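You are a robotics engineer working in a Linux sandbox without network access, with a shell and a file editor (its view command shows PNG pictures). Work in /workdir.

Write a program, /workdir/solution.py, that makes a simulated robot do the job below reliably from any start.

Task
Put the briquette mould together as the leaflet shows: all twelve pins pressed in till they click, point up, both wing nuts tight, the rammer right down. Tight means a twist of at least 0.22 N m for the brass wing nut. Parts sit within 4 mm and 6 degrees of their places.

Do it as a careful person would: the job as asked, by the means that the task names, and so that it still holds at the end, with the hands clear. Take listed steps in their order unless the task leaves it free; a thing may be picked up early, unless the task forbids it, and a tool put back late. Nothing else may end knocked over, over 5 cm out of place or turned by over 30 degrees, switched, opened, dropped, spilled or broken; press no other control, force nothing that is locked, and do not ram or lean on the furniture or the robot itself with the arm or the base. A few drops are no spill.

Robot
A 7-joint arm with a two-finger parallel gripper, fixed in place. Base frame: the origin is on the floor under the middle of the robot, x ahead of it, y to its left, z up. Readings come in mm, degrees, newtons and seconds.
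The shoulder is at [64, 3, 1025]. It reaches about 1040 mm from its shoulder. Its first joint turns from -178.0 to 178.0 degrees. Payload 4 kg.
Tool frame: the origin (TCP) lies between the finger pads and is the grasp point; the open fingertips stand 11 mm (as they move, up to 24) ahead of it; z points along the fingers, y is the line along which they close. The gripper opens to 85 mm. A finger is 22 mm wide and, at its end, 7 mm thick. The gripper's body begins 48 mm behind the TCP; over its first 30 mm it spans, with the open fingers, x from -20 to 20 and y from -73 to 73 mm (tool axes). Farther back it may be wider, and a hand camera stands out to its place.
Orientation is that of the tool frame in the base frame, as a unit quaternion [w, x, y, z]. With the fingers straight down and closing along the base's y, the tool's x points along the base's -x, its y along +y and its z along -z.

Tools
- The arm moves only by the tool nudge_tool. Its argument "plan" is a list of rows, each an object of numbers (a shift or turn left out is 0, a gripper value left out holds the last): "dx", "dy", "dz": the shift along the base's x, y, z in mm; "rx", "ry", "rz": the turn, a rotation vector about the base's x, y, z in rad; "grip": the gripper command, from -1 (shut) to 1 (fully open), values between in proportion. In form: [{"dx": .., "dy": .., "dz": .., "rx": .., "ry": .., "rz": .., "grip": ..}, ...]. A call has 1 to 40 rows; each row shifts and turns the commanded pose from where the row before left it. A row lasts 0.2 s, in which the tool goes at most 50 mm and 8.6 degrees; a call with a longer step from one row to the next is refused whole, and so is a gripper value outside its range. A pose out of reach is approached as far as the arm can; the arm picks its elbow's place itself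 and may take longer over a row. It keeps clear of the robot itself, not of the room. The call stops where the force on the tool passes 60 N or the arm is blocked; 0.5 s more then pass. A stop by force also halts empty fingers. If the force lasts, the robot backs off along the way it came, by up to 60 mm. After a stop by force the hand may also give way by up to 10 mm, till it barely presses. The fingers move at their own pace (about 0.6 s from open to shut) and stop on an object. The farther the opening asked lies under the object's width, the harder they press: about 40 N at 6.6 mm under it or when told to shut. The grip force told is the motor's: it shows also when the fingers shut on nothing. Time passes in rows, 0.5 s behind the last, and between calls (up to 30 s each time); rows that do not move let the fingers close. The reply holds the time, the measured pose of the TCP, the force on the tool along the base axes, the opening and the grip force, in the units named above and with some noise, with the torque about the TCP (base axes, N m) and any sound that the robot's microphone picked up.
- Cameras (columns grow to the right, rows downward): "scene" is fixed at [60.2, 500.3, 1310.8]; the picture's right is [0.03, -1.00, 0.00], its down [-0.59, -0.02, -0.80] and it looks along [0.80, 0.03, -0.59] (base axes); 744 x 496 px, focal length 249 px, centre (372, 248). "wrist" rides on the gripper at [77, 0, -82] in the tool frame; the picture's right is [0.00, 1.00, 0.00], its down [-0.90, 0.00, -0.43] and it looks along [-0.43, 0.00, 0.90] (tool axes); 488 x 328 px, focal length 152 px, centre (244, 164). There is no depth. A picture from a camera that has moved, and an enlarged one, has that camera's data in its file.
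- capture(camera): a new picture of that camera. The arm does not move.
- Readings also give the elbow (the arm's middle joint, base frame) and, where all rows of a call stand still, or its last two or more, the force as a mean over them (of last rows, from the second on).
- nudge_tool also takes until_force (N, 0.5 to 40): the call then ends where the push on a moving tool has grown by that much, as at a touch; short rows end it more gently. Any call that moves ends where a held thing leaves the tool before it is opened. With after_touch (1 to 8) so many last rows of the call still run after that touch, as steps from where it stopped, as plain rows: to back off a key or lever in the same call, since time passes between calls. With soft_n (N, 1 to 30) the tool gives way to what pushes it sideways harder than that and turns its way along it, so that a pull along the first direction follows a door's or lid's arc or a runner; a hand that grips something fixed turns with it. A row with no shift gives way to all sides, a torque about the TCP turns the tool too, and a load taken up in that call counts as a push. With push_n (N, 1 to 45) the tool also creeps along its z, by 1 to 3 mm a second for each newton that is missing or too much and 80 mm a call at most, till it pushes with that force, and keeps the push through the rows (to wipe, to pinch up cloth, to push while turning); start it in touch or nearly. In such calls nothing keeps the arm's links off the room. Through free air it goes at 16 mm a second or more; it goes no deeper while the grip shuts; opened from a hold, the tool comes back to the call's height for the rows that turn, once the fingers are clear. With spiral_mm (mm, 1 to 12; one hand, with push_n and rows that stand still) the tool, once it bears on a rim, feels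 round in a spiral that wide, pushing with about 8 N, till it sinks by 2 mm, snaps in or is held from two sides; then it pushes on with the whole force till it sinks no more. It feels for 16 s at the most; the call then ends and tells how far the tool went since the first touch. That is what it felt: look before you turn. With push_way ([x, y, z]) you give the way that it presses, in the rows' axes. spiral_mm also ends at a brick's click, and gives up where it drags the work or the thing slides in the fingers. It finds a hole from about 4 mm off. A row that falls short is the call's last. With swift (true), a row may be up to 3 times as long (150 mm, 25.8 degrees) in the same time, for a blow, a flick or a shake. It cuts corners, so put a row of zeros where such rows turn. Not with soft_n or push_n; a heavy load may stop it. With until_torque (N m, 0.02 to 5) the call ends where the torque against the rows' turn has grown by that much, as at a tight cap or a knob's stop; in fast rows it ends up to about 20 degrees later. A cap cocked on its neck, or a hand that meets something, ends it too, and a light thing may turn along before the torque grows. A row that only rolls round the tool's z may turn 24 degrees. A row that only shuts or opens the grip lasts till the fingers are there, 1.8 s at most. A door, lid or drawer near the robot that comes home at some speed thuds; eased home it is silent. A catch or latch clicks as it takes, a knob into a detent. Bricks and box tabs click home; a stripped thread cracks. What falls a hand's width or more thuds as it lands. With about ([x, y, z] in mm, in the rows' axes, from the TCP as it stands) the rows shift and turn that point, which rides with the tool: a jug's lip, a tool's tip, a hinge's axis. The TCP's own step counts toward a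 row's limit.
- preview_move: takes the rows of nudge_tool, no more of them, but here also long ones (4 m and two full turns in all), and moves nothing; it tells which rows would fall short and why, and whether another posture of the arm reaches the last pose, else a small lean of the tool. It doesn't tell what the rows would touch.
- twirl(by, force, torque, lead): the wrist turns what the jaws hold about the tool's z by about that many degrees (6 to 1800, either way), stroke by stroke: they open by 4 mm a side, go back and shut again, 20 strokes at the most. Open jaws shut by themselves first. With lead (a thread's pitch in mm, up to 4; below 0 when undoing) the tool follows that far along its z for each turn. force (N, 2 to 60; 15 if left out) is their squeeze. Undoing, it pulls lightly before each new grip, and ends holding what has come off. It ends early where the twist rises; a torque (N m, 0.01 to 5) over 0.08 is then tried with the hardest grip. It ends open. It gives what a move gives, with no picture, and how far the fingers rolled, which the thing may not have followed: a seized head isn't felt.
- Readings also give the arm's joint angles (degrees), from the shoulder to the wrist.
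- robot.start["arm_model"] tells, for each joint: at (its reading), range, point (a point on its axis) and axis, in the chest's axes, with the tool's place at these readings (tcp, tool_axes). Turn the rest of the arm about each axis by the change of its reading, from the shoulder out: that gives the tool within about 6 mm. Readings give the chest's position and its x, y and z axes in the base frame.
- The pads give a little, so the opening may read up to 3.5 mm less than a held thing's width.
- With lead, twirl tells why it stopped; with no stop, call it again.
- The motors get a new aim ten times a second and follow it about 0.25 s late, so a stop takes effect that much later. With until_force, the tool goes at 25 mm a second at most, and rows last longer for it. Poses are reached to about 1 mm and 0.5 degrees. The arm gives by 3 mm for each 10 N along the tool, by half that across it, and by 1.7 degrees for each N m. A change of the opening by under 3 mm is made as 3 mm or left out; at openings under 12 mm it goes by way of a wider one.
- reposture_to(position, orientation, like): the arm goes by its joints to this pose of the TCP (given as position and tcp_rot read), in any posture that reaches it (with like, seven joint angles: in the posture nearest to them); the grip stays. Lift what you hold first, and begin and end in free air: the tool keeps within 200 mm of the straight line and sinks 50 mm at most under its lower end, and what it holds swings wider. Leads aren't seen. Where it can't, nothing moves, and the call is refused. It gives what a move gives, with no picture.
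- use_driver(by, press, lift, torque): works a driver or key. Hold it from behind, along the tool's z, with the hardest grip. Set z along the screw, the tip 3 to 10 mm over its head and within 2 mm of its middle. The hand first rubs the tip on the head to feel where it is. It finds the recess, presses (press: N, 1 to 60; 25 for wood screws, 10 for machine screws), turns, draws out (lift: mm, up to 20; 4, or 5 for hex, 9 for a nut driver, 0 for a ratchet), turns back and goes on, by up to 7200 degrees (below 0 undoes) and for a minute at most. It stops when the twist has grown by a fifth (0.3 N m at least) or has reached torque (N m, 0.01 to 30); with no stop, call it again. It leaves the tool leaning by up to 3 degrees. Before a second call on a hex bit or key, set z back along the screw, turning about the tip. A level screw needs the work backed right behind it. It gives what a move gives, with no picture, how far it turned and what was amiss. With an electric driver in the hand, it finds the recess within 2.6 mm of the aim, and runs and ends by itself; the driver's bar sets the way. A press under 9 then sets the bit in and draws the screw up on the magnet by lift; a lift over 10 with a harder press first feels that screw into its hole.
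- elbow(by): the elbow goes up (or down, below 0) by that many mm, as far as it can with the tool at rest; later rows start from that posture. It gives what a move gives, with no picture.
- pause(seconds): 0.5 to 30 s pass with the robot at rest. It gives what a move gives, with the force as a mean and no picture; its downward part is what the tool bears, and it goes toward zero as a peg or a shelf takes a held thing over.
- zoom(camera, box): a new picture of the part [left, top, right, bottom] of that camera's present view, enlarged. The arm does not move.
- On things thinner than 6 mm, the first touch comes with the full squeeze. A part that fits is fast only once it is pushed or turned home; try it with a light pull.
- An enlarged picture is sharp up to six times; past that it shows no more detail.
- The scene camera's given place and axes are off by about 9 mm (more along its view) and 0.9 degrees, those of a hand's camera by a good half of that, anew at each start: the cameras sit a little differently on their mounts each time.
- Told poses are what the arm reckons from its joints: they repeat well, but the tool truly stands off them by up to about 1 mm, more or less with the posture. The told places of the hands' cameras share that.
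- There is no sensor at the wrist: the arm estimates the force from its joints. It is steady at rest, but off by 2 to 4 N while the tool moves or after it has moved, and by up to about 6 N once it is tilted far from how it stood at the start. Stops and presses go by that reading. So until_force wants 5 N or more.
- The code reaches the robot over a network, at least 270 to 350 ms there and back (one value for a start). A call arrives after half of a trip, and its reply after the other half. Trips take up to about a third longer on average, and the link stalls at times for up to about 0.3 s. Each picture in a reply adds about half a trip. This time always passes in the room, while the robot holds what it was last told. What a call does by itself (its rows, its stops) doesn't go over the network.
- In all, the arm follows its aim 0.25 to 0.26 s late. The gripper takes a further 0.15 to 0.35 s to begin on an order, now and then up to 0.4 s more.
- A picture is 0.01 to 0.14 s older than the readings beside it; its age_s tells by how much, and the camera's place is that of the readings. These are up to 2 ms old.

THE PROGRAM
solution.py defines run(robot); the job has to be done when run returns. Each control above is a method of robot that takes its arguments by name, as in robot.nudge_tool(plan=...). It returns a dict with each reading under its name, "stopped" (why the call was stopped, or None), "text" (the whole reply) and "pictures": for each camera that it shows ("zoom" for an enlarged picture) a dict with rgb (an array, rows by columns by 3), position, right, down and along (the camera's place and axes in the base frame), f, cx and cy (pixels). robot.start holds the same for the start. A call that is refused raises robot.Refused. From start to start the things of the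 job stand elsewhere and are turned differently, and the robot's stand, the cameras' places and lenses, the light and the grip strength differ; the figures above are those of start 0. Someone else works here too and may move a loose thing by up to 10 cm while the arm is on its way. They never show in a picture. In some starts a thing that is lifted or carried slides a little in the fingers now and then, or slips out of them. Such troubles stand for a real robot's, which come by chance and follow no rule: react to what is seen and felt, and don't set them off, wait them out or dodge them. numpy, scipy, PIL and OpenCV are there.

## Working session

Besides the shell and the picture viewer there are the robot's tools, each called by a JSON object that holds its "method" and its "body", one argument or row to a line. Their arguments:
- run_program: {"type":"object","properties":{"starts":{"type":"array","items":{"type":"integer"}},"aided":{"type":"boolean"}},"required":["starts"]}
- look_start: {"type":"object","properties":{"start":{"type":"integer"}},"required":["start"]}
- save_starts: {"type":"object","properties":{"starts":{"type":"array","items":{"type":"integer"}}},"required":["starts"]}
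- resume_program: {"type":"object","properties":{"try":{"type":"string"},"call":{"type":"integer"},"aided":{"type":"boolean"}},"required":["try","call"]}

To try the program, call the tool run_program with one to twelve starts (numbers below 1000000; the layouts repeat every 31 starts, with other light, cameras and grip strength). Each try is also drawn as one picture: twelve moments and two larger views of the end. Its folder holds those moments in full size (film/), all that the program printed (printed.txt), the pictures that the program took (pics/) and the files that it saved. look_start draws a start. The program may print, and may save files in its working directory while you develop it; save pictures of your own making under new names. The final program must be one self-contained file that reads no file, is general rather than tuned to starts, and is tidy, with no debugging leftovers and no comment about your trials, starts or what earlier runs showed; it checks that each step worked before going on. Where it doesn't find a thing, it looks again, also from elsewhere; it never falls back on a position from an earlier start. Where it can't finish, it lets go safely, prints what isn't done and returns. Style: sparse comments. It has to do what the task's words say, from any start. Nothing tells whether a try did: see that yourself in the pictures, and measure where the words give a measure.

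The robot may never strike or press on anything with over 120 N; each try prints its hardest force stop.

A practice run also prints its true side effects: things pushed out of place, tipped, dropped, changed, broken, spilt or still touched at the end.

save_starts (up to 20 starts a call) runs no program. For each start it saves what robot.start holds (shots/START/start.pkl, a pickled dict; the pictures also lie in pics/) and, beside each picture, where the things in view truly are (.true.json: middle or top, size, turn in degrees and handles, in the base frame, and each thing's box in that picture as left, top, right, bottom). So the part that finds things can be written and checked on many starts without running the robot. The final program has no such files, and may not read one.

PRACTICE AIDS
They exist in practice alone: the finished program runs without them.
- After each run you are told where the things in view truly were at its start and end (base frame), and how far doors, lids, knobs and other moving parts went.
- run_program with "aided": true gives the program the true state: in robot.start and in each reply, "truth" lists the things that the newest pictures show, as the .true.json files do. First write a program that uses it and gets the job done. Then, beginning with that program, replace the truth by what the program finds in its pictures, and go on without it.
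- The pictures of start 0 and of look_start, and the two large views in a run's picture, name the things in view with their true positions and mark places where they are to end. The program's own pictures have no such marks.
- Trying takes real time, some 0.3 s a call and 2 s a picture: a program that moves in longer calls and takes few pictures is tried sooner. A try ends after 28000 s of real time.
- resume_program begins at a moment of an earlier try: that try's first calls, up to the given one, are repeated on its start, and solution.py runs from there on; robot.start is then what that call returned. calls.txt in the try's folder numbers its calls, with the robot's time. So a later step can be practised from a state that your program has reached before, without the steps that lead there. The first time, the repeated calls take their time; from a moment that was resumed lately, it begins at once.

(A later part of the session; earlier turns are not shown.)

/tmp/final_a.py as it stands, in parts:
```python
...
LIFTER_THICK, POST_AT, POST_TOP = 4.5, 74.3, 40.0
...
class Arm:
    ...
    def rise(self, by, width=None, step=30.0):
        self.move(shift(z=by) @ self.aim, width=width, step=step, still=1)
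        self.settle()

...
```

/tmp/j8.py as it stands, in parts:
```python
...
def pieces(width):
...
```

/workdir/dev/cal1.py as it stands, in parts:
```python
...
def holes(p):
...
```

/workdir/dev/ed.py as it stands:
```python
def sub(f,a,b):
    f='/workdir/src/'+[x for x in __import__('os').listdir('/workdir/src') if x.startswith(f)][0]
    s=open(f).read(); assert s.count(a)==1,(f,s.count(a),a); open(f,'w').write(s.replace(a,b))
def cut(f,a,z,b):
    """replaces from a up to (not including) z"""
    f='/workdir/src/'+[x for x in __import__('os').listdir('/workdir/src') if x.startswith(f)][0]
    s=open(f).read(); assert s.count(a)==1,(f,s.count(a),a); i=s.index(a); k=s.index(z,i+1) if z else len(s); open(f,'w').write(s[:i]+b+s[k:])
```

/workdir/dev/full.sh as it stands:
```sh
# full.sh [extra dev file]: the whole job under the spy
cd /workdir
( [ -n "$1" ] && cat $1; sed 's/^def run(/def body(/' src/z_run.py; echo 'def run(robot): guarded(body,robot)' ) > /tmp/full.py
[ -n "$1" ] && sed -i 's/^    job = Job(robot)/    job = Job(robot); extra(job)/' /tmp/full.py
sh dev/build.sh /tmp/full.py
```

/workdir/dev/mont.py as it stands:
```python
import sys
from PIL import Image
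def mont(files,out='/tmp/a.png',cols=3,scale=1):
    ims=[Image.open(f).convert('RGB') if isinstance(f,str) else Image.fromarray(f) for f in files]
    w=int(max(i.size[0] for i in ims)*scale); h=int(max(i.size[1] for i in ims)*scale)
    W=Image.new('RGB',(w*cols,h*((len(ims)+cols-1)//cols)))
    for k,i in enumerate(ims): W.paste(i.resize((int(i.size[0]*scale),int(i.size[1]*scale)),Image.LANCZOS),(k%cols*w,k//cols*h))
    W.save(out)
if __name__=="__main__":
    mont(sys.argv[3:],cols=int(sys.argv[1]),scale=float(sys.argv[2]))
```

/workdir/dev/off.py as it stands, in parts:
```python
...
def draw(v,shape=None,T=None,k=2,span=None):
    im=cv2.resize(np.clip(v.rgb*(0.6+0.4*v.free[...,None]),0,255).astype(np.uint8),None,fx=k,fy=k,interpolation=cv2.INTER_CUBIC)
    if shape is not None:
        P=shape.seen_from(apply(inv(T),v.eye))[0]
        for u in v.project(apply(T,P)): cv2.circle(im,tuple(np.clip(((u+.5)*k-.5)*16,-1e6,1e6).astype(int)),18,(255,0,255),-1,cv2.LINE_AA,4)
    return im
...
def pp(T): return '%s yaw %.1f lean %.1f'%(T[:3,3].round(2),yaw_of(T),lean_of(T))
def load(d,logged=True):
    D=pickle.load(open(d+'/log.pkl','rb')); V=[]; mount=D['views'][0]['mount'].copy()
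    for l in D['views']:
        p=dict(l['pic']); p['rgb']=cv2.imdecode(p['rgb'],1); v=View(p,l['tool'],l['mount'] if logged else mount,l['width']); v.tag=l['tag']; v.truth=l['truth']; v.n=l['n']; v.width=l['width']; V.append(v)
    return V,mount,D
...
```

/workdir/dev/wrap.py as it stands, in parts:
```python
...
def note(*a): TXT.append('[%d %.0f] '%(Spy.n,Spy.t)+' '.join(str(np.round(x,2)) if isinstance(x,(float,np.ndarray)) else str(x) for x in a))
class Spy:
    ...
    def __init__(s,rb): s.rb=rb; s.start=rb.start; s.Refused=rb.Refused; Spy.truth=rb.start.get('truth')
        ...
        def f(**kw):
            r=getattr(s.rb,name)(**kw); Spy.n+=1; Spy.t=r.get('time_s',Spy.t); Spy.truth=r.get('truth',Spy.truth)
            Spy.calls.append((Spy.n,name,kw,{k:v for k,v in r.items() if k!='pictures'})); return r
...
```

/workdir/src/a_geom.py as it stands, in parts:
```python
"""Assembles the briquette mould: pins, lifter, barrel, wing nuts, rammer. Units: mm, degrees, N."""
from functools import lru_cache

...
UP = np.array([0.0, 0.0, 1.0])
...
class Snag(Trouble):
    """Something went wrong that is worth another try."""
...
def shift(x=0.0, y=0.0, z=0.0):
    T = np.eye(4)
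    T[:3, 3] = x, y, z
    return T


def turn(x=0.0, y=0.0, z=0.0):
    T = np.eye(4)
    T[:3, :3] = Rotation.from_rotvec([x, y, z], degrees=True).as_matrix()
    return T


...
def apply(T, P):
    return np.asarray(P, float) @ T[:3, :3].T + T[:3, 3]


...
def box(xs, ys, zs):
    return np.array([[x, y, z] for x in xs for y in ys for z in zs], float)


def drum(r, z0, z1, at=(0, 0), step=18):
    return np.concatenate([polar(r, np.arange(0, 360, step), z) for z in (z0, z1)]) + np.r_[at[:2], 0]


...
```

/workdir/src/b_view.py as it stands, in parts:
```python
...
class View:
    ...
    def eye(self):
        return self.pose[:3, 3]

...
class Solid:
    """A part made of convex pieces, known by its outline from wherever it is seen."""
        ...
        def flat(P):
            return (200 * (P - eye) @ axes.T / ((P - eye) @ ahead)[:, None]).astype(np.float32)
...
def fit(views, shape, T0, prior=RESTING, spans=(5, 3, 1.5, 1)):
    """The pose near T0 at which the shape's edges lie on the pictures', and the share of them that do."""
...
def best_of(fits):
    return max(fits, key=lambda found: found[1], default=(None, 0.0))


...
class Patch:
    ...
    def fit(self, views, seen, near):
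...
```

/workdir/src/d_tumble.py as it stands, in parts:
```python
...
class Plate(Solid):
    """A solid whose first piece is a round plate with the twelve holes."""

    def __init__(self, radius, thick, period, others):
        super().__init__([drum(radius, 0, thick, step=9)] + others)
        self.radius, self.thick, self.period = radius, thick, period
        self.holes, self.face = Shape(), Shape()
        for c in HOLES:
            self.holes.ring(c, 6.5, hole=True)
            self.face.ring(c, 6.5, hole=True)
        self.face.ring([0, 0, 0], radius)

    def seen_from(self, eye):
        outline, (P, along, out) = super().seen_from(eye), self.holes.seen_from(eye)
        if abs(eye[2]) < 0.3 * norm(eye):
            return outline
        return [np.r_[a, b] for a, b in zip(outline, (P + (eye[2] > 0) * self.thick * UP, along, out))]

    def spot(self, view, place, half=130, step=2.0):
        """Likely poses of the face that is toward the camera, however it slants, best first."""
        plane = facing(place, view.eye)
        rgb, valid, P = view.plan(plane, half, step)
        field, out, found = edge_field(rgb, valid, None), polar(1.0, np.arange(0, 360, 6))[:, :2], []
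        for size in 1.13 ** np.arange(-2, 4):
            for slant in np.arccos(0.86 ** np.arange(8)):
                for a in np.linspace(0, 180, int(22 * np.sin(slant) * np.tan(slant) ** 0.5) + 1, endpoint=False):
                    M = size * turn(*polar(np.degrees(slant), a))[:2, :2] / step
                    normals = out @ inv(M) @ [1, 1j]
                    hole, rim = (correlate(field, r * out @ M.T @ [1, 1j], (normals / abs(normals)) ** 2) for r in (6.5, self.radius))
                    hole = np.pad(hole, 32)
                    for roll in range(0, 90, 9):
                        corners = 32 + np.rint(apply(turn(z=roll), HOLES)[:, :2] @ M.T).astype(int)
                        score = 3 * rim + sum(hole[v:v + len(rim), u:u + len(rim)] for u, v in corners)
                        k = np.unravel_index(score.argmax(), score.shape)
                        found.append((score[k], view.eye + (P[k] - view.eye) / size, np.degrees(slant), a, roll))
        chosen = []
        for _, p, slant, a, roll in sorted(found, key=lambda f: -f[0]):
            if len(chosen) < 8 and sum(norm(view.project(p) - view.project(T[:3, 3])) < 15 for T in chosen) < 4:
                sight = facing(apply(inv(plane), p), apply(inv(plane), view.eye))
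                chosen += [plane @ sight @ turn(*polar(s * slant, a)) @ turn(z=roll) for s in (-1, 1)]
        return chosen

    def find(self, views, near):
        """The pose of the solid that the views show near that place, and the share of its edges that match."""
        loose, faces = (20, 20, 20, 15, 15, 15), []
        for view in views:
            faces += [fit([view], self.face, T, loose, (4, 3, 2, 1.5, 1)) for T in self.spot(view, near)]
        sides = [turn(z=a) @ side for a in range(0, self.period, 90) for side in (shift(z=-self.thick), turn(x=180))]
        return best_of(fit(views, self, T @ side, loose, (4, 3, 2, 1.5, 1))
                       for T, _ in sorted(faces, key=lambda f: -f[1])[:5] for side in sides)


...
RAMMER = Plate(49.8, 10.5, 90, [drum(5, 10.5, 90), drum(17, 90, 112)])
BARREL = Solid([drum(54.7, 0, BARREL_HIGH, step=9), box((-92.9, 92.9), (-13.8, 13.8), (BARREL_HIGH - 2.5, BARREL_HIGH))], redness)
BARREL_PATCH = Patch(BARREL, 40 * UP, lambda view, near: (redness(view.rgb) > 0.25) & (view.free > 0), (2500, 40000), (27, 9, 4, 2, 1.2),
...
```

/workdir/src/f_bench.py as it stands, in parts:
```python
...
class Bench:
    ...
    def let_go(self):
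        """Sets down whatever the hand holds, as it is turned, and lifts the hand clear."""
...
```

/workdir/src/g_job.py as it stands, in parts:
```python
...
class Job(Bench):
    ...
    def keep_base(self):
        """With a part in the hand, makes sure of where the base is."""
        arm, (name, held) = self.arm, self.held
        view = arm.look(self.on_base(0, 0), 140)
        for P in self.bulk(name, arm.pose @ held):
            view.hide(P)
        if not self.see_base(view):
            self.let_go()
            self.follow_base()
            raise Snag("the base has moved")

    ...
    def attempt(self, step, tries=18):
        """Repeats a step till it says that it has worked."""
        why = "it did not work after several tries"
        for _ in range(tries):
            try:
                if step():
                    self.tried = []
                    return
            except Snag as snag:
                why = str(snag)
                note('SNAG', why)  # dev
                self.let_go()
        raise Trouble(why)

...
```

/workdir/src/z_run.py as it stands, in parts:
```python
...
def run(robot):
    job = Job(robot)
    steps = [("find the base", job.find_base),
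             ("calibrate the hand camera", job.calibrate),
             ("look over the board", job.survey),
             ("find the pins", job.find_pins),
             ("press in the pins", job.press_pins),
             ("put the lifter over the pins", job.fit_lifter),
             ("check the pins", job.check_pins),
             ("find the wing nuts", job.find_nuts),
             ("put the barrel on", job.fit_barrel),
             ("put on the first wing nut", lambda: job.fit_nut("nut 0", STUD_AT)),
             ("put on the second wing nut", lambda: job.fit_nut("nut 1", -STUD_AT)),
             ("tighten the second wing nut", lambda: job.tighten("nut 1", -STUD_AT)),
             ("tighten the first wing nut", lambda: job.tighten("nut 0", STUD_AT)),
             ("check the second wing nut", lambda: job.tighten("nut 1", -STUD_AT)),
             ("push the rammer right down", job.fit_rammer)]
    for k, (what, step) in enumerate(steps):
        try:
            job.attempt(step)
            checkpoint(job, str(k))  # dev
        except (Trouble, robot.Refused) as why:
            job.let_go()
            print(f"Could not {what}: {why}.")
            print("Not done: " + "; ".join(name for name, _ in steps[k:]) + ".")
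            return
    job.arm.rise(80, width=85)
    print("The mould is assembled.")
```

View /tmp/a.png

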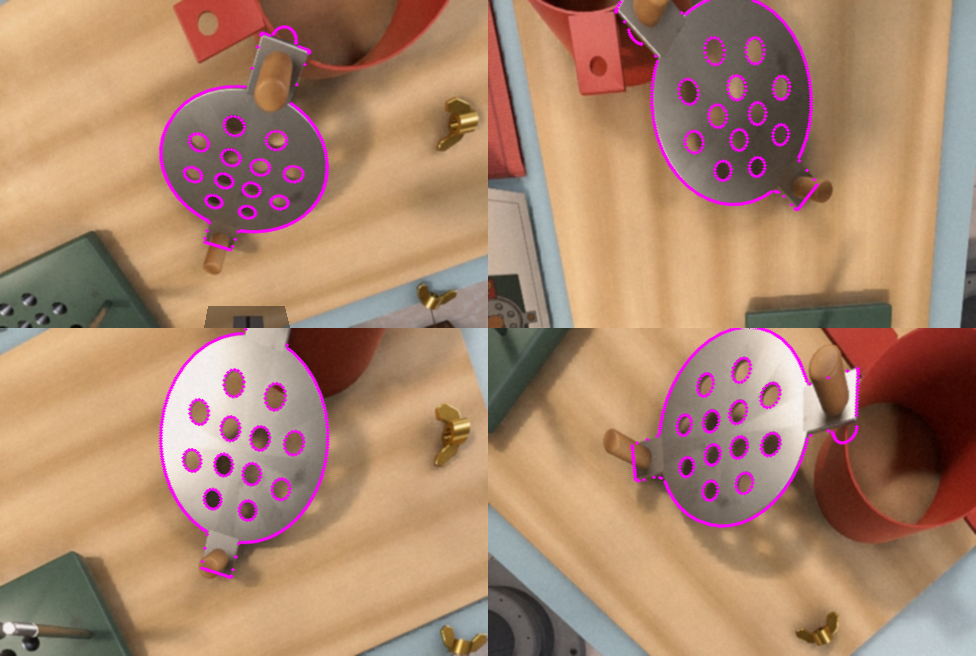

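```bash
cd /workdir && python - <<'EOF'
exec(open('dev/ed.py').read())
cut('d_t','    def __init__(self, radius','        self.holes, self.face','''    def __init__(self, radius, thick, period, flat, raised):
        super().__init__([drum(radius, 0, thick, step=9)] + flat + raised)
        self.radius, self.thick, self.period = radius, thick, period
        self.flat, self.raised = Solid(self.pieces[:-len(raised)]), Solid(raised)
''')
cut('d_t','    def seen_from','    def spot','''    def seen_from(self, eye):
        parts, (P, along, out) = [super().seen_from(eye)], self.holes.seen_from(eye)
        if eye[2] > 0.3 * norm(eye):
            parts = [self.flat.seen_from(eye), self.raised.seen_from(eye), (P + self.thick * UP, along, out)]
        elif eye[2] < -0.3 * norm(eye):
            parts.append((P, along, out))
        return [np.concatenate(column) for column in zip(*parts)]

''')
cut('d_t','        return best_of(fit(views, self, T @ side','BARREL = ','''        fits = [fit(views, self, T @ side, loose, (4, 3, 2, 1.5, 1)) for T, _ in sorted(faces, key=lambda f: -f[1])[:5] for side in sides]
        return max(fits, key=lambda f: (f[1] - 0.3) * sum(len(self.seen_from(apply(inv(f[0]), v.eye))[0]) for v in views))


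LIFTER = Plate(58.8, LIFTER_THICK, 180, [box((-12.9, 12.9), (-85.8, 85.8), (0, LIFTER_THICK))],
               [drum(7.6, LIFTER_THICK, POST_TOP, (0, y)) for y in (-POST_AT, POST_AT)])
RAMMER = Plate(49.8, 10.5, 90, [], [drum(5, 10.5, 90), drum(17, 90, 112)])
''')
EOF
cat > /tmp/m12.py <<'EOF'
exec(open('/workdir/dev/off.py').read())
from multiprocessing import Pool
def go(a):
    d,ns,near,sol=a; sol=globals()[sol]
    V,m,D=load(d); W=[v for v in V if v.n in ns]; t=time.time()
    T,s=sol.find(W,np.array(near,float))
    alt=[]
    for side in (np.eye(4),shift(z=sol.thick)@turn(x=180)):
        U,q=fit(W,sol,T@side,(20,20,20,15,15,15),(4,3,2,1.5,1)); alt.append((round(q,2),round((q-.3)*sum(len(sol.seen_from(apply(inv(U),v.eye))[0]) for v in W))))
    print(d,pp(T),round(s,2),alt,round(time.time()-t)); return draw(W[1],sol,T,k=1)
mont(Pool(4).map(go,[('runs/029_start17',(231,235,241),(520,300,800),'LIFTER'),('runs/029_start18',(262,268,304),(600,370,800),'LIFTER'),
 ('runs/031_start9',range(67,75),(713,259,800),'LIFTER'),('runs/031_start9',range(56,67),(680,259,800),'LIFTER'),('runs/031_start7',range(54,66),(740,270,800),'LIFTER'),('runs/031_start7',range(218,229),(740,250,800),'RAMMER')]),cols=3,scale=1)
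EOF
python /tmp/m12.py; nproc
```

```text
runs/031_start9 [721.73 258.1  785.18] yaw 93.0 lean 26.8 0.8 [(0.8, 1226), (0.82, 991)] 48
runs/031_start9 [721.62 257.94 784.96] yaw 92.8 lean 26.8 0.69 [(0.69, 957), (0.72, 806)] 49
runs/029_start18 [670.79 304.19 782.89] yaw 155.5 lean 145.5 0.8 [(0.8, 735), (0.65, 641)] 37
runs/031_start7 [773.47 242.65 747.56] yaw 33.1 lean 0.3 0.54 [(0.53, 634), (0.51, 477)] 29
runs/029_start17 [543.99 303.08 819.46] yaw 55.2 lean 65.9 0.8 [(0.79, 746), (0.74, 579)] 36
runs/031_start7 [782.25 273.04 746.93] yaw 122.8 lean 0.4 0.87 [(0.87, 1748), (0.86, 1344)] 35
2
```

```bash
cd /workdir && python - <<'EOF'
exec(open('dev/ed.py').read())
sub('g_','raise Snag("the base has moved")','raise Snag("the base was not seen in its place")')
sub('g_','''            except Snag as snag:
                why = str(snag)
''','''            except (Snag, ValueError, cv2.error) as snag:
                why = str(snag)
                note('' if isinstance(snag, Snag) else traceback.format_exc())  # dev
''')
cut('z_','        except (Trouble, robot.Refused)',None,'''        except Exception as why:
            note(traceback.format_exc())  # dev
            with suppress(Trouble):
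                job.let_go()
            print(f"Could not {what}: {why}.")
            print("Not done: " + "; ".join(name for name, _ in steps[k:]) + ".")
            return
    job.arm.rise(80, width=85)
    print("The mould is assembled.")
''')
sub('a_','from functools import lru_cache','from contextlib import suppress\nfrom functools import lru_cache')
EOF
sed -i "s/^                note('' if isinstance(snag, Snag) else traceback.format_exc())  # dev/                isinstance(snag, Snag) or note(traceback.format_exc())  # dev/" src/g_job.py; sh dev/full.sh; cat dev/rep.py
```

```text
2323 solution.py
# rep.py RUN... : the unusual events and the end state
import sys,pickle,re,numpy as np
for d in sys.argv[1:]:
    print('=====',d); L=open(d+'/notes.txt').read().split('\n')
    for l in L:
        if re.search(r'SNAG|DROP|SABOT|Trace|Error|home|measure pin|right pin',l): print(l[:170])
    cp=[re.match(r'\[(\d+) (\d+)\] == checkpoint (\d+)',l) for l in L]; print('steps',' '.join('%s:%s'%(m[3],m[1]) for m in cp if m))
    print(' | '.join(re.sub(r'\[\d+ \d+\] tighten ','',l).split('[(')[0].replace('  ',' ')[:60] for l in L if '] tighten' in l))
    print('stud',[l.split()[3:5] for l in L if '] stud' in l],'slip',[l.split()[6] for l in L if '] slip on' in l],'knob',[l.split()[3] for l in L if '] knob' in l],'ins',sum('] in ' in l for l in L))
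    D=pickle.load(open(d+'/log.pkl','rb')); last={}
    for n,name,kw,r in D['calls']:
        for t in r.get('truth') or []:
            if 'nut' in t['name'] and t['centre'][2]>840: last[(round(t['centre'][0]/40),round(t['centre'][1]/40))]=(n,t['centre'])
    print('nuts',list(last.values()),'max force',max(np.linalg.norm(c[3].get('force',0)) for c in D['calls']).round(),'heard',{str(c[3].get('heard'))[:40] for c in D['calls']})
```

{"method": "run_program", "body": {
  "starts": [31,33,35,37,39,41,43,45,47,49]
}}

```text
start 31: the program ran to its end; ended at 1465 s after 658 calls; force stops 0; side effects: none; picture: runs/032_start31/film.png
truly, at the start (base frame, mm): briquette lifter middle [725.0, 237.0, 767.0], turned -45.0 degrees; mould barrel middle [924.0, 195.0, 784.0], turned -51.0 degrees; coal rammer middle [517.0, 704.0, 805.0], turned -73.0 degrees; core pin middle [322.0, 562.0, 789.0], turned -45.0 degrees; core pin middle [353.0, 531.0, 789.0], turned -45.0 degrees; core pin middle [384.0, 500.0, 789.0], turned -45.0 degrees; core pin middle [415.0, 469.0, 789.0], turned -45.0 degrees; core pin middle [357.0, 598.0, 789.0], turned -45.0 degrees; core pin middle [388.0, 567.0, 789.0], turned -45.0 degrees; core pin middle [419.0, 535.0, 789.0], turned -45.0 degrees; core pin middle [450.0, 504.0, 789.0], turned -45.0 degrees; core pin middle [392.0, 633.0, 789.0], turned -45.0 degrees; core pin middle [423.0, 602.0, 789.0], turned -45.0 degrees; core pin middle [454.0, 571.0, 789.0], turned -45.0 degrees; core pin middle [486.0, 540.0, 789.0], turned -45.0 degrees; brass wing nut middle [751.0, 35.0, 746.0], turned 120.0 degrees
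truly, at the end (base frame, mm): briquette lifter middle [573.0, 389.0, 787.0], turned -45.0 degrees; mould barrel middle [573.0, 390.0, 809.0], turned -46.0 degrees; coal rammer middle [573.0, 389.0, 830.0], turned -45.0 degrees; core pin middle [587.0, 355.0, 793.0], turned -48.0 degrees; core pin middle [587.0, 423.0, 793.0], turned -43.0 degrees; core pin middle [558.0, 389.0, 793.0], turned -45.0 degrees; core pin middle [588.0, 389.0, 794.0], turned -45.0 degrees; core pin middle [559.0, 355.0, 793.0], turned -42.0 degrees; core pin middle [606.0, 375.0, 793.0], turned -42.0 degrees; core pin middle [573.0, 374.0, 793.0], turned -45.0 degrees; core pin middle [573.0, 404.0, 793.0], turned -45.0 degrees; core pin middle [539.0, 375.0, 794.0], turned -84.0 degrees; core pin middle [539.0, 403.0, 793.0], turned -127.0 degrees; core pin middle [559.0, 423.0, 793.0], turned -78.0 degrees; core pin middle [607.0, 403.0, 794.0], turned -49.0 degrees; brass wing nut middle [516.0, 446.0, 858.0], turned -134.0 degrees
The mould is assembled.

start 33: the program ran to its end; ended at 1412 s after 624 calls; force stops 0; side effects: none; picture: runs/032_start33/film.png
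truly, at the start (base frame, mm): briquette lifter middle [654.0, 237.0, 767.0], turned -45.0 degrees; mould barrel middle [848.0, 248.0, 784.0], turned -45.0 degrees; coal rammer middle [443.0, 639.0, 805.0], turned -110.0 degrees; core pin middle [251.0, 562.0, 789.0], turned -45.0 degrees; core pin middle [282.0, 531.0, 789.0], turned -45.0 degrees; core pin middle [313.0, 500.0, 789.0], turned -45.0 degrees; core pin middle [344.0, 469.0, 789.0], turned -45.0 degrees; core pin middle [286.0, 598.0, 789.0], turned -45.0 degrees; core pin middle [317.0, 567.0, 789.0], turned -45.0 degrees; core pin middle [348.0, 535.0, 789.0], turned -45.0 degrees; core pin middle [380.0, 504.0, 789.0], turned -45.0 degrees; core pin middle [321.0, 633.0, 789.0], turned -45.0 degrees; core pin middle [353.0, 602.0, 789.0], turned -45.0 degrees; core pin middle [384.0, 571.0, 789.0], turned -45.0 degrees; core pin middle [415.0, 540.0, 789.0], turned -45.0 degrees; brass wing nut middle [733.0, 89.0, 755.0], turned 106.0 degrees
truly, at the end (base frame, mm): briquette lifter middle [502.0, 388.0, 787.0], turned -45.0 degrees; mould barrel middle [502.0, 388.0, 809.0], turned -45.0 degrees; coal rammer middle [501.0, 388.0, 830.0], turned -135.0 degrees; core pin middle [516.0, 355.0, 793.0], turned -47.0 degrees; core pin middle [516.0, 422.0, 793.0], turned -44.0 degrees; core pin middle [487.0, 389.0, 793.0], turned -45.0 degrees; core pin middle [517.0, 388.0, 793.0], turned -45.0 degrees; core pin middle [488.0, 355.0, 793.0], turned -43.0 degrees; core pin middle [488.0, 422.0, 793.0], turned -47.0 degrees; core pin middle [536.0, 402.0, 793.0], turned -46.0 degrees; core pin middle [502.0, 404.0, 793.0], turned -46.0 degrees; core pin middle [468.0, 375.0, 793.0], turned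 -46.0 degrees; core pin middle [468.0, 403.0, 793.0], turned -43.0 degrees; core pin middle [536.0, 374.0, 793.0], turned -42.0 degrees; core pin middle [502.0, 373.0, 794.0], turned -45.0 degrees; brass wing nut middle [559.0, 332.0, 858.0], turned 78.0 degrees
The mould is assembled.

start 35: the program ran to its end; ended at 1335 s after 601 calls; force stops 0; side effects: none; picture: runs/032_start35/film.png
truly, at the start (base frame, mm): briquette lifter middle [548.0, 272.0, 767.0], turned -45.0 degrees; mould barrel middle [808.0, 235.0, 784.0], turned -60.0 degrees; coal rammer middle [334.0, 677.0, 805.0], turned -63.0 degrees; core pin middle [145.0, 598.0, 789.0], turned -45.0 degrees; core pin middle [176.0, 566.0, 789.0], turned -45.0 degrees; core pin middle [207.0, 535.0, 789.0], turned -45.0 degrees; core pin middle [238.0, 504.0, 789.0], turned -45.0 degrees; core pin middle [180.0, 633.0, 789.0], turned -45.0 degrees; core pin middle [211.0, 602.0, 789.0], turned -45.0 degrees; core pin middle [243.0, 571.0, 789.0], turned -45.0 degrees; core pin middle [274.0, 540.0, 789.0], turned -45.0 degrees; core pin middle [216.0, 668.0, 789.0], turned -45.0 degrees; core pin middle [247.0, 637.0, 789.0], turned -45.0 degrees; core pin middle [278.0, 606.0, 789.0], turned -45.0 degrees; core pin middle [309.0, 575.0, 789.0], turned -45.0 degrees; brass wing nut middle [566.0, 68.0, 743.0], turned 102.0 degrees
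truly, at the end (base frame, mm): briquette lifter middle [396.0, 424.0, 787.0], turned 135.0 degrees; mould barrel middle [397.0, 423.0, 809.0], turned 135.0 degrees; coal rammer middle [395.0, 423.0, 830.0], turned -45.0 degrees; core pin middle [410.0, 390.0, 793.0], turned -48.0 degrees; core pin middle [410.0, 457.0, 793.0], turned -43.0 degrees; core pin middle [381.0, 424.0, 793.0], turned -45.0 degrees; core pin middle [411.0, 424.0, 793.0], turned -45.0 degrees; core pin middle [382.0, 390.0, 793.0], turned -42.0 degrees; core pin middle [382.0, 457.0, 793.0], turned -48.0 degrees; core pin middle [430.0, 438.0, 793.0], turned -47.0 degrees; core pin middle [396.0, 439.0, 793.0], turned -46.0 degrees; core pin middle [362.0, 410.0, 794.0], turned -48.0 degrees; core pin middle [362.0, 438.0, 793.0], turned -43.0 degrees; core pin middle [430.0, 410.0, 793.0], turned -43.0 degrees; core pin middle [396.0, 409.0, 794.0], turned -45.0 degrees; brass wing nut middle [340.0, 480.0, 858.0], turned -137.0 degrees
The mould is assembled.

start 37: the program ran to its end; ended at 769 s after 285 calls; force stops 0; side effects: none; picture: runs/032_start37/film.png
truly, at the start (base frame, mm): briquette lifter middle [548.0, 205.0, 767.0], turned -138.0 degrees; mould barrel middle [791.0, 230.0, 784.0], turned -146.0 degrees; coal rammer middle [389.0, 659.0, 805.0], turned -9.0 degrees; core pin middle [180.0, 562.0, 789.0], turned -45.0 degrees; core pin middle [211.0, 531.0, 789.0], turned -45.0 degrees; core pin middle [242.0, 500.0, 789.0], turned -45.0 degrees; core pin middle [273.0, 469.0, 789.0], turned -45.0 degrees; core pin middle [215.0, 598.0, 789.0], turned -45.0 degrees; core pin middle [247.0, 566.0, 789.0], turned -45.0 degrees;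 core pin middle [278.0, 535.0, 789.0], turned -45.0 degrees; core pin middle [309.0, 504.0, 789.0], turned -45.0 degrees; core pin middle [251.0, 633.0, 789.0], turned -45.0 degrees; core pin middle [282.0, 602.0, 789.0], turned -45.0 degrees; core pin middle [313.0, 571.0, 789.0], turned -45.0 degrees; core pin middle [344.0, 540.0, 789.0], turned -45.0 degrees; brass wing nut middle [626.0, 83.0, 755.0], turned -157.0 degrees
truly, at the end (base frame, mm): briquette lifter middle [548.0, 205.0, 767.0], turned -138.0 degrees; mould barrel middle [791.0, 230.0, 784.0], turned -146.0 degrees; coal rammer middle [389.0, 659.0, 805.0], turned -9.0 degrees; core pin middle [445.0, 356.0, 794.0], turned -46.0 degrees; core pin middle [445.0, 423.0, 794.0], turned -45.0 degrees; core pin middle [416.0, 389.0, 793.0], turned -45.0 degrees; core pin middle [446.0, 389.0, 793.0], turned -45.0 degrees; core pin middle [396.0, 371.0, 773.0], turned -143.0 degrees; core pin middle [417.0, 422.0, 794.0], turned -46.0 degrees; core pin middle [465.0, 403.0, 794.0], turned -45.0 degrees; core pin middle [431.0, 404.0, 794.0], turned -45.0 degrees; core pin middle [251.0, 633.0, 789.0], turned -45.0 degrees; core pin middle [397.0, 404.0, 794.0], turned -44.0 degrees; core pin middle [465.0, 375.0, 794.0], turned -44.0 degrees; core pin middle [431.0, 374.0, 793.0], turned -46.0 degrees; brass wing nut middle [719.0, 101.0, 755.0], turned 125.0 degrees
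Could not press in the pins: the pin 10 slipped from the fingers.
Not done: press in the pins; put the lifter over the pins; check the pins; find the wing nuts; put the barrel on; put on the first wing nut; put on the second wing nut; tighten the second wing nut; tighten the first wing nut; check the second wing nut; push the rammer right down.

start 39: the program ran to its end; ended at 1380 s after 618 calls; force stops 0; side effects: none; picture: runs/032_start39/film.png
truly, at the start (base frame, mm): briquette lifter middle [738.0, 184.0, 767.0], turned 34.0 degrees; mould barrel middle [1020.0, 150.0, 784.0], turned -38.0 degrees; coal rammer middle [601.0, 626.0, 805.0], turned -96.0 degrees; core pin middle [357.0, 527.0, 789.0], turned -45.0 degrees; core pin middle [388.0, 496.0, 789.0], turned -45.0 degrees; core pin middle [419.0, 465.0, 789.0], turned -45.0 degrees; core pin middle [450.0, 434.0, 789.0], turned -45.0 degrees; core pin middle [392.0, 562.0, 789.0], turned -45.0 degrees; core pin middle [423.0, 531.0, 789.0], turned -45.0 degrees; core pin middle [454.0, 500.0, 789.0], turned -45.0 degrees; core pin middle [486.0, 469.0, 789.0], turned -45.0 degrees; core pin middle [428.0, 598.0, 789.0], turned -45.0 degrees; core pin middle [459.0, 567.0, 789.0], turned -45.0 degrees; core pin middle [490.0, 535.0, 789.0], turned -45.0 degrees; core pin middle [521.0, 504.0, 789.0], turned -45.0 degrees; brass wing nut middle [811.0, -12.0, 745.0], turned 112.0 degrees
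truly, at the end (base frame, mm): briquette lifter middle [609.0, 354.0, 787.0], turned -45.0 degrees; mould barrel middle [609.0, 354.0, 809.0], turned -46.0 degrees; coal rammer middle [608.0, 354.0, 830.0], turned -136.0 degrees; core pin middle [622.0, 320.0, 793.0], turned -49.0 degrees; core pin middle [642.0, 368.0, 793.0], turned -48.0 degrees; core pin middle [594.0, 354.0, 794.0], turned -45.0 degrees; core pin middle [624.0, 354.0, 793.0], turned -45.0 degrees; core pin middle [595.0, 320.0, 793.0], turned -42.0 degrees; core pin middle [642.0, 340.0, 793.0], turned -42.0 degrees; core pin middle [609.0, 339.0, 794.0], turned -46.0 degrees; core pin middle [609.0, 369.0, 793.0], turned -46.0 degrees; core pin middle [575.0, 368.0, 794.0], turned -42.0 degrees; core pin middle [595.0, 388.0, 793.0], turned -48.0 degrees; core pin middle [623.0, 388.0, 794.0], turned -42.0 degrees; brass wing nut middle [665.0, 297.0, 858.0], turned -113.0 degrees; brass wing nut middle [552.0, 411.0, 858.0], turned -106.0 degrees
The mould is assembled.

start 41: the program ran to its end; ended at 461 s after 216 calls; force stops 0; side effects: none; picture: runs/032_start41/film.png
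truly, at the start (base frame, mm): briquette lifter middle [689.0, 202.0, 767.0], turned -45.0 degrees; mould barrel middle [918.0, 187.0, 784.0], turned -36.0 degrees; coal rammer middle [455.0, 641.0, 805.0], turned -171.0 degrees; core pin middle [286.0, 527.0, 789.0], turned -45.0 degrees; core pin middle [317.0, 496.0, 789.0], turned -45.0 degrees; core pin middle [348.0, 465.0, 789.0], turned -45.0 degrees; core pin middle [380.0, 434.0, 789.0], turned -45.0 degrees; core pin middle [322.0, 562.0, 789.0], turned -45.0 degrees; core pin middle [353.0, 531.0, 789.0], turned -45.0 degrees; core pin middle [384.0, 500.0, 789.0], turned -45.0 degrees; core pin middle [415.0, 469.0, 789.0], turned -45.0 degrees; core pin middle [357.0, 598.0, 789.0], turned -45.0 degrees; core pin middle [388.0, 567.0, 789.0], turned -45.0 degrees; core pin middle [419.0, 535.0, 789.0], turned -45.0 degrees; core pin middle [450.0, 504.0, 789.0], turned -45.0 degrees; brass wing nut middle [691.0, 17.0, 743.0], turned 161.0 degrees
truly, at the end (base frame, mm): briquette lifter middle [689.0, 202.0, 767.0], turned -45.0 degrees; mould barrel middle [918.0, 187.0, 784.0], turned -36.0 degrees; coal rammer middle [455.0, 641.0, 805.0], turned -171.0 degrees; core pin middle [551.0, 320.0, 793.0], turned -49.0 degrees; core pin middle [551.0, 387.0, 793.0], turned -42.0 degrees; core pin middle [522.0, 354.0, 794.0], turned -44.0 degrees; core pin middle [552.0, 354.0, 793.0], turned -45.0 degrees; core pin middle [455.0, 430.0, 753.0], turned -56.0 degrees; core pin middle [523.0, 387.0, 794.0], turned -48.0 degrees; core pin middle [537.0, 339.0, 794.0], turned -46.0 degrees; core pin middle [538.0, 369.0, 794.0], turned -45.0 degrees; core pin middle [523.0, 320.0, 793.0], turned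 -41.0 degrees; core pin middle [504.0, 368.0, 794.0], turned -41.0 degrees; core pin middle [571.0, 340.0, 793.0], turned -39.0 degrees; core pin middle [571.0, 367.0, 794.0], turned -55.0 degrees; brass wing nut middle [811.0, 94.0, 755.0], turned 59.0 degrees
Could not press in the pins: a pin is missing or out of the fingers' reach.
Not done: press in the pins; put the lifter over the pins; check the pins; find the wing nuts; put the barrel on; put on the first wing nut; put on the second wing nut; tighten the second wing nut; tighten the first wing nut; check the second wing nut; push the rammer right down.

start 43: the program ran to its end; ended at 1348 s after 617 calls; force stops 0; side effects: none; picture: runs/032_start43/film.png
truly, at the start (base frame, mm): briquette lifter middle [689.0, 273.0, 767.0], turned -45.0 degrees; mould barrel middle [888.0, 217.0, 784.0], turned -88.0 degrees; coal rammer middle [484.0, 670.0, 805.0], turned -54.0 degrees; core pin middle [286.0, 598.0, 789.0], turned -45.0 degrees; core pin middle [317.0, 567.0, 789.0], turned -45.0 degrees; core pin middle [348.0, 535.0, 789.0], turned -45.0 degrees; core pin middle [380.0, 504.0, 789.0], turned -45.0 degrees; core pin middle [321.0, 633.0, 789.0], turned -45.0 degrees; core pin middle [353.0, 602.0, 789.0], turned -45.0 degrees; core pin middle [384.0, 571.0, 789.0], turned -45.0 degrees; core pin middle [415.0, 540.0, 789.0], turned -45.0 degrees; core pin middle [357.0, 668.0, 789.0], turned -45.0 degrees; core pin middle [388.0, 637.0, 789.0], turned -45.0 degrees; core pin middle [419.0, 606.0, 789.0], turned -45.0 degrees; core pin middle [450.0, 575.0, 789.0], turned -45.0 degrees; brass wing nut middle [751.0, 129.0, 755.0], turned -55.0 degrees
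truly, at the end (base frame, mm): briquette lifter middle [537.0, 424.0, 787.0], turned -45.0 degrees; mould barrel middle [538.0, 425.0, 809.0], turned 135.0 degrees; coal rammer middle [537.0, 424.0, 830.0], turned -45.0 degrees; core pin middle [551.0, 391.0, 793.0], turned -47.0 degrees; core pin middle [552.0, 458.0, 793.0], turned -43.0 degrees; core pin middle [522.0, 424.0, 793.0], turned -45.0 degrees; core pin middle [553.0, 424.0, 793.0], turned -45.0 degrees; core pin middle [523.0, 391.0, 794.0], turned -42.0 degrees; core pin middle [524.0, 458.0, 793.0], turned -48.0 degrees; core pin middle [537.0, 409.0, 793.0], turned -46.0 degrees; core pin middle [538.0, 440.0, 793.0], turned -45.0 degrees; core pin middle [504.0, 438.0, 793.0], turned -130.0 degrees; core pin middle [571.0, 410.0, 793.0], turned -127.0 degrees; core pin middle [571.0, 438.0, 793.0], turned 14.0 degrees; brass wing nut middle [594.0, 368.0, 858.0], turned 87.0 degrees; brass wing nut middle [481.0, 481.0, 858.0], turned 54.0 degrees
The mould is assembled.

start 45: the program ran to its end; ended at 1450 s after 640 calls; force stops 0; side effects: none; picture: runs/032_start45/film.png
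truly, at the start (base frame, mm): briquette lifter middle [544.0, 173.0, 767.0], turned -149.0 degrees; mould barrel middle [778.0, 248.0, 784.0], turned -45.0 degrees; coal rammer middle [402.0, 639.0, 805.0], turned 67.0 degrees; core pin middle [180.0, 562.0, 789.0], turned -45.0 degrees; core pin middle [211.0, 531.0, 789.0], turned -45.0 degrees; core pin middle [242.0, 500.0, 789.0], turned -45.0 degrees; core pin middle [273.0, 469.0, 789.0], turned -45.0 degrees; core pin middle [215.0, 598.0, 789.0], turned -45.0 degrees; core pin middle [247.0, 566.0, 789.0], turned -45.0 degrees; core pin middle [278.0, 535.0, 789.0], turned -45.0 degrees; core pin middle [309.0, 504.0, 789.0], turned -45.0 degrees; core pin middle [251.0, 633.0, 789.0], turned -45.0 degrees; core pin middle [282.0, 602.0, 789.0], turned -45.0 degrees; core pin middle [313.0, 571.0, 789.0], turned -45.0 degrees; core pin middle [344.0, 540.0, 789.0], turned -45.0 degrees; brass wing nut middle [731.0, 60.0, 755.0], turned -120.0 degrees
truly, at the end (base frame, mm): briquette lifter middle [431.0, 389.0, 787.0], turned -45.0 degrees; mould barrel middle [431.0, 388.0, 809.0], turned 134.0 degrees; coal rammer middle [430.0, 388.0, 830.0], turned 45.0 degrees; core pin middle [445.0, 355.0, 793.0], turned -49.0 degrees; core pin middle [445.0, 422.0, 793.0], turned -41.0 degrees; core pin middle [416.0, 389.0, 793.0], turned -45.0 degrees; core pin middle [446.0, 388.0, 793.0], turned -45.0 degrees; core pin middle [417.0, 355.0, 794.0], turned -41.0 degrees; core pin middle [417.0, 422.0, 793.0], turned -49.0 degrees; core pin middle [465.0, 402.0, 793.0], turned -48.0 degrees; core pin middle [431.0, 404.0, 794.0], turned -45.0 degrees; core pin middle [397.0, 375.0, 793.0], turned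 -49.0 degrees; core pin middle [397.0, 403.0, 793.0], turned -42.0 degrees; core pin middle [465.0, 374.0, 793.0], turned -41.0 degrees; core pin middle [431.0, 373.0, 793.0], turned -46.0 degrees; brass wing nut middle [375.0, 445.0, 858.0], turned -147.0 degrees
The mould is assembled.

start 47: the program ran to its end; ended at 1396 s after 631 calls; force stops 0; side effects: none; picture: runs/032_start47/film.png
truly, at the start (base frame, mm): briquette lifter middle [583.0, 308.0, 767.0], turned -45.0 degrees; mould barrel middle [778.0, 318.0, 784.0], turned -45.0 degrees; coal rammer middle [373.0, 774.0, 805.0], turned -165.0 degrees; core pin middle [180.0, 633.0, 789.0], turned -45.0 degrees; core pin middle [211.0, 602.0, 789.0], turned -45.0 degrees; core pin middle [243.0, 571.0, 789.0], turned -45.0 degrees; core pin middle [274.0, 540.0, 789.0], turned -45.0 degrees; core pin middle [216.0, 668.0, 789.0], turned -45.0 degrees; core pin middle [247.0, 637.0, 789.0], turned -45.0 degrees; core pin middle [278.0, 606.0, 789.0], turned -45.0 degrees; core pin middle [309.0, 575.0, 789.0], turned -45.0 degrees; core pin middle [251.0, 704.0, 789.0], turned -45.0 degrees; core pin middle [282.0, 672.0, 789.0], turned -45.0 degrees; core pin middle [313.0, 641.0, 789.0], turned -45.0 degrees; core pin middle [344.0, 610.0, 789.0], turned -45.0 degrees; brass wing nut middle [575.0, 133.0, 743.0], turned 96.0 degrees
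truly, at the end (base frame, mm): briquette lifter middle [431.0, 459.0, 787.0], turned 135.0 degrees; mould barrel middle [431.0, 460.0, 809.0], turned 134.0 degrees; coal rammer middle [430.0, 459.0, 830.0], turned -135.0 degrees; core pin middle [445.0, 425.0, 793.0], turned -49.0 degrees; core pin middle [445.0, 492.0, 794.0], turned -41.0 degrees; core pin middle [416.0, 459.0, 793.0], turned -44.0 degrees; core pin middle [447.0, 459.0, 793.0], turned -44.0 degrees; core pin middle [417.0, 425.0, 794.0], turned -40.0 degrees; core pin middle [417.0, 492.0, 794.0], turned -49.0 degrees; core pin middle [465.0, 473.0, 793.0], turned -49.0 degrees; core pin middle [431.0, 474.0, 793.0], turned -45.0 degrees; core pin middle [398.0, 445.0, 794.0], turned -97.0 degrees; core pin middle [398.0, 473.0, 793.0], turned -139.0 degrees; core pin middle [465.0, 445.0, 793.0], turned -42.0 degrees; core pin middle [431.0, 443.0, 793.0], turned -45.0 degrees; brass wing nut middle [375.0, 515.0, 858.0], turned -31.0 degrees
The mould is assembled.

start 49: the program ran to its end; ended at 1476 s after 676 calls; force stops 0; side effects: none; picture: runs/032_start49/film.png
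truly, at the start (base frame, mm): briquette lifter middle [689.0, 273.0, 767.0], turned -45.0 degrees; mould barrel middle [952.0, 244.0, 784.0], turned 143.0 degrees; coal rammer middle [517.0, 704.0, 805.0], turned -127.0 degrees; core pin middle [286.0, 598.0, 789.0], turned -45.0 degrees; core pin middle [317.0, 567.0, 789.0], turned -45.0 degrees; core pin middle [348.0, 535.0, 789.0], turned -45.0 degrees; core pin middle [380.0, 504.0, 789.0], turned -45.0 degrees; core pin middle [321.0, 633.0, 789.0], turned -45.0 degrees; core pin middle [353.0, 602.0, 789.0], turned -45.0 degrees; core pin middle [384.0, 571.0, 789.0], turned -45.0 degrees; core pin middle [415.0, 540.0, 789.0], turned -45.0 degrees; core pin middle [357.0, 668.0, 789.0], turned -45.0 degrees; core pin middle [388.0, 637.0, 789.0], turned -45.0 degrees; core pin middle [419.0, 606.0, 789.0], turned -45.0 degrees; core pin middle [450.0, 575.0, 789.0], turned -45.0 degrees; brass wing nut middle [771.0, 116.0, 755.0], turned 128.0 degrees
truly, at the end (base frame, mm): briquette lifter middle [537.0, 424.0, 787.0], turned -45.0 degrees; mould barrel middle [538.0, 424.0, 809.0], turned 134.0 degrees; coal rammer middle [538.0, 424.0, 830.0], turned -135.0 degrees; core pin middle [551.0, 390.0, 793.0], turned -48.0 degrees; core pin middle [552.0, 458.0, 793.0], turned -42.0 degrees; core pin middle [522.0, 424.0, 793.0], turned -45.0 degrees; core pin middle [553.0, 424.0, 793.0], turned -45.0 degrees; core pin middle [524.0, 391.0, 794.0], turned -41.0 degrees; core pin middle [524.0, 458.0, 793.0], turned -48.0 degrees; core pin middle [538.0, 409.0, 793.0], turned -45.0 degrees; core pin middle [538.0, 439.0, 793.0], turned -45.0 degrees; core pin middle [504.0, 410.0, 793.0], turned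 -86.0 degrees; core pin middle [504.0, 438.0, 793.0], turned -130.0 degrees; core pin middle [571.0, 410.0, 793.0], turned -127.0 degrees; core pin middle [571.0, 438.0, 793.0], turned 11.0 degrees; brass wing nut middle [594.0, 367.0, 858.0], turned 77.0 degrees
The mould is assembled.
```

```bash
cd /workdir; sed -n '/DROP/,$p' runs/032_start37/notes.txt | cut -c1-200 | head -70; echo; echo ======; tail -n 22 runs/032_start41/notes.txt | cut -c1-220
```

```text
[167 360] DROP pin 10 [415.3 352.1 820.9] None []
[167 360] SNAG the pin 10 slipped from the fingers
[170 364] base [0.2 0.  0.1] 0.99
[182 387] measure pin False [(0.21, array([-13., -38.,   6.]), 90)] []
[188 400] measure pin False [(0.16, array([-13., -37.,   6.]), 90)] []
[188 400] right pin pin 0 2 None
[188 400] right pin pin 0 2 None
[194 422] measure pin False [(0.2, array([-13., -37.,   6.]), 90)] []
[194 422] right pin pin 0 6 None
[194 422] right pin pin 0 6 None
[200 444] measure pin False [(0.18, array([-13., -37.,   6.]), 90)] []
[200 444] right pin pin 0 4 None
[200 444] right pin pin 0 4 None
[206 467] measure pin False [(0.18, array([-13., -37.,   6.]), 90)] []
[206 467] right pin pin 0 6 None
[206 467] right pin pin 0 6 None
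[212 490] measure pin False [(0.17, array([-13., -38.,   6.]), 90)] []
[212 490] right pin pin 0 6 None
[212 490] right pin pin 0 6 None
[218 512] measure pin False [(0.17, array([-13., -37.,   6.]), 90)] []
[218 512] right pin pin 0 4 None
[218 512] right pin pin 0 4 None
[224 534] measure pin False [(0.19, array([-13., -38.,   6.]), 90)] []
[224 534] right pin pin 0 6 None
[224 534] right pin pin 0 6 None
[230 557] measure pin False [(0.17, array([-13., -37.,   6.]), 90)] []
[230 557] right pin pin 0 4 None
[230 557] right pin pin 0 4 None
[236 579] measure pin False [(0.23, array([-13., -37.,   6.]), 90)] []
[236 579] right pin pin 0 6 None
[236 579] right pin pin 0 6 None
[242 602] measure pin False [(0.21, array([-13., -38.,   6.]), 90)] []
[242 602] right pin pin 0 14 None
[242 602] right pin pin 0 14 None
[248 624] measure pin False [(0.11, array([-13., -38.,   6.]), 90)] []
[248 624] right pin pin 0 8 None
[248 624] right pin pin 0 8 None
[254 647] measure pin False [(0.17, array([-13., -37.,   6.]), 90)] []
[254 647] right pin pin 0 4 None
[254 647] right pin pin 0 4 None
[260 669] measure pin False [(0.19, array([-13., -38.,   6.]), 90)] []
[260 669] right pin pin 0 8 None
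[260 669] right pin pin 0 8 None
[266 691] measure pin False [(0.21, array([-13., -38.,   6.]), 90)] []
[266 691] right pin pin 0 8 None
[266 691] right pin pin 0 8 None
[272 713] measure pin False [(0.17, array([-13., -38.,   6.]), 90)] []
[272 713] right pin pin 0 8 None
[272 713] right pin pin 0 8 None
[278 735] measure pin False [(0.28, array([-13., -38.,   5.]), 90)] []
[278 735] right pin pin 0 2 None
[278 735] right pin pin 0 2 None
[284 757] measure pin False [(0.19, array([-13., -38.,   6.]), 90)] []
[284 757] right pin pin 0 6 None
[284 757] right pin pin 0 6 None
[284 757] Traceback (most recent call last):
  File "solution.py", line 2312, in body
    job.attempt(step)
    ~~~~~~~~~~~^^^^^^
  File "solution.py", line 1679, in attempt
    if step():
       ~~~~^^
  File "solution.py", line 1933, in press_pins
    self.attempt(lambda: self.fit_pin(k))
    ~~~~~~~~~~~~^^^^^^^^^^^^^^^^^^^^^^^^^
  File "solution.py", line 1687, in attempt
    raise Trouble(why)
<run_path>.Trouble: the pin 10 slipped from the fingers


======
[215 449] right pin pin 0 0 None
[215 449] shove pin 0 None
[215 449] Traceback (most recent call last):
  File "solution.py", line 2312, in body
    job.attempt(step)
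    ~~~~~~~~~~~^^^^^^
  File "solution.py", line 1679, in attempt
    if step():
       ~~~~^^
  File "solution.py", line 1933, in press_pins
    self.attempt(lambda: self.fit_pin(k))
    ~~~~~~~~~~~~^^^^^^^^^^^^^^^^^^^^^^^^^
  File "solution.py", line 1679, in attempt
    if step():
       ~~~~^^
  File "solution.py", line 1933, in <lambda>
    self.attempt(lambda: self.fit_pin(k))
                         ~~~~~~~~~~~~^^^
  File "solution.py", line 1914, in fit_pin
    raise Trouble("a pin is missing or out of the fingers' reach")
<run_path>.Trouble: a pin is missing or out of the fingers' reach
```

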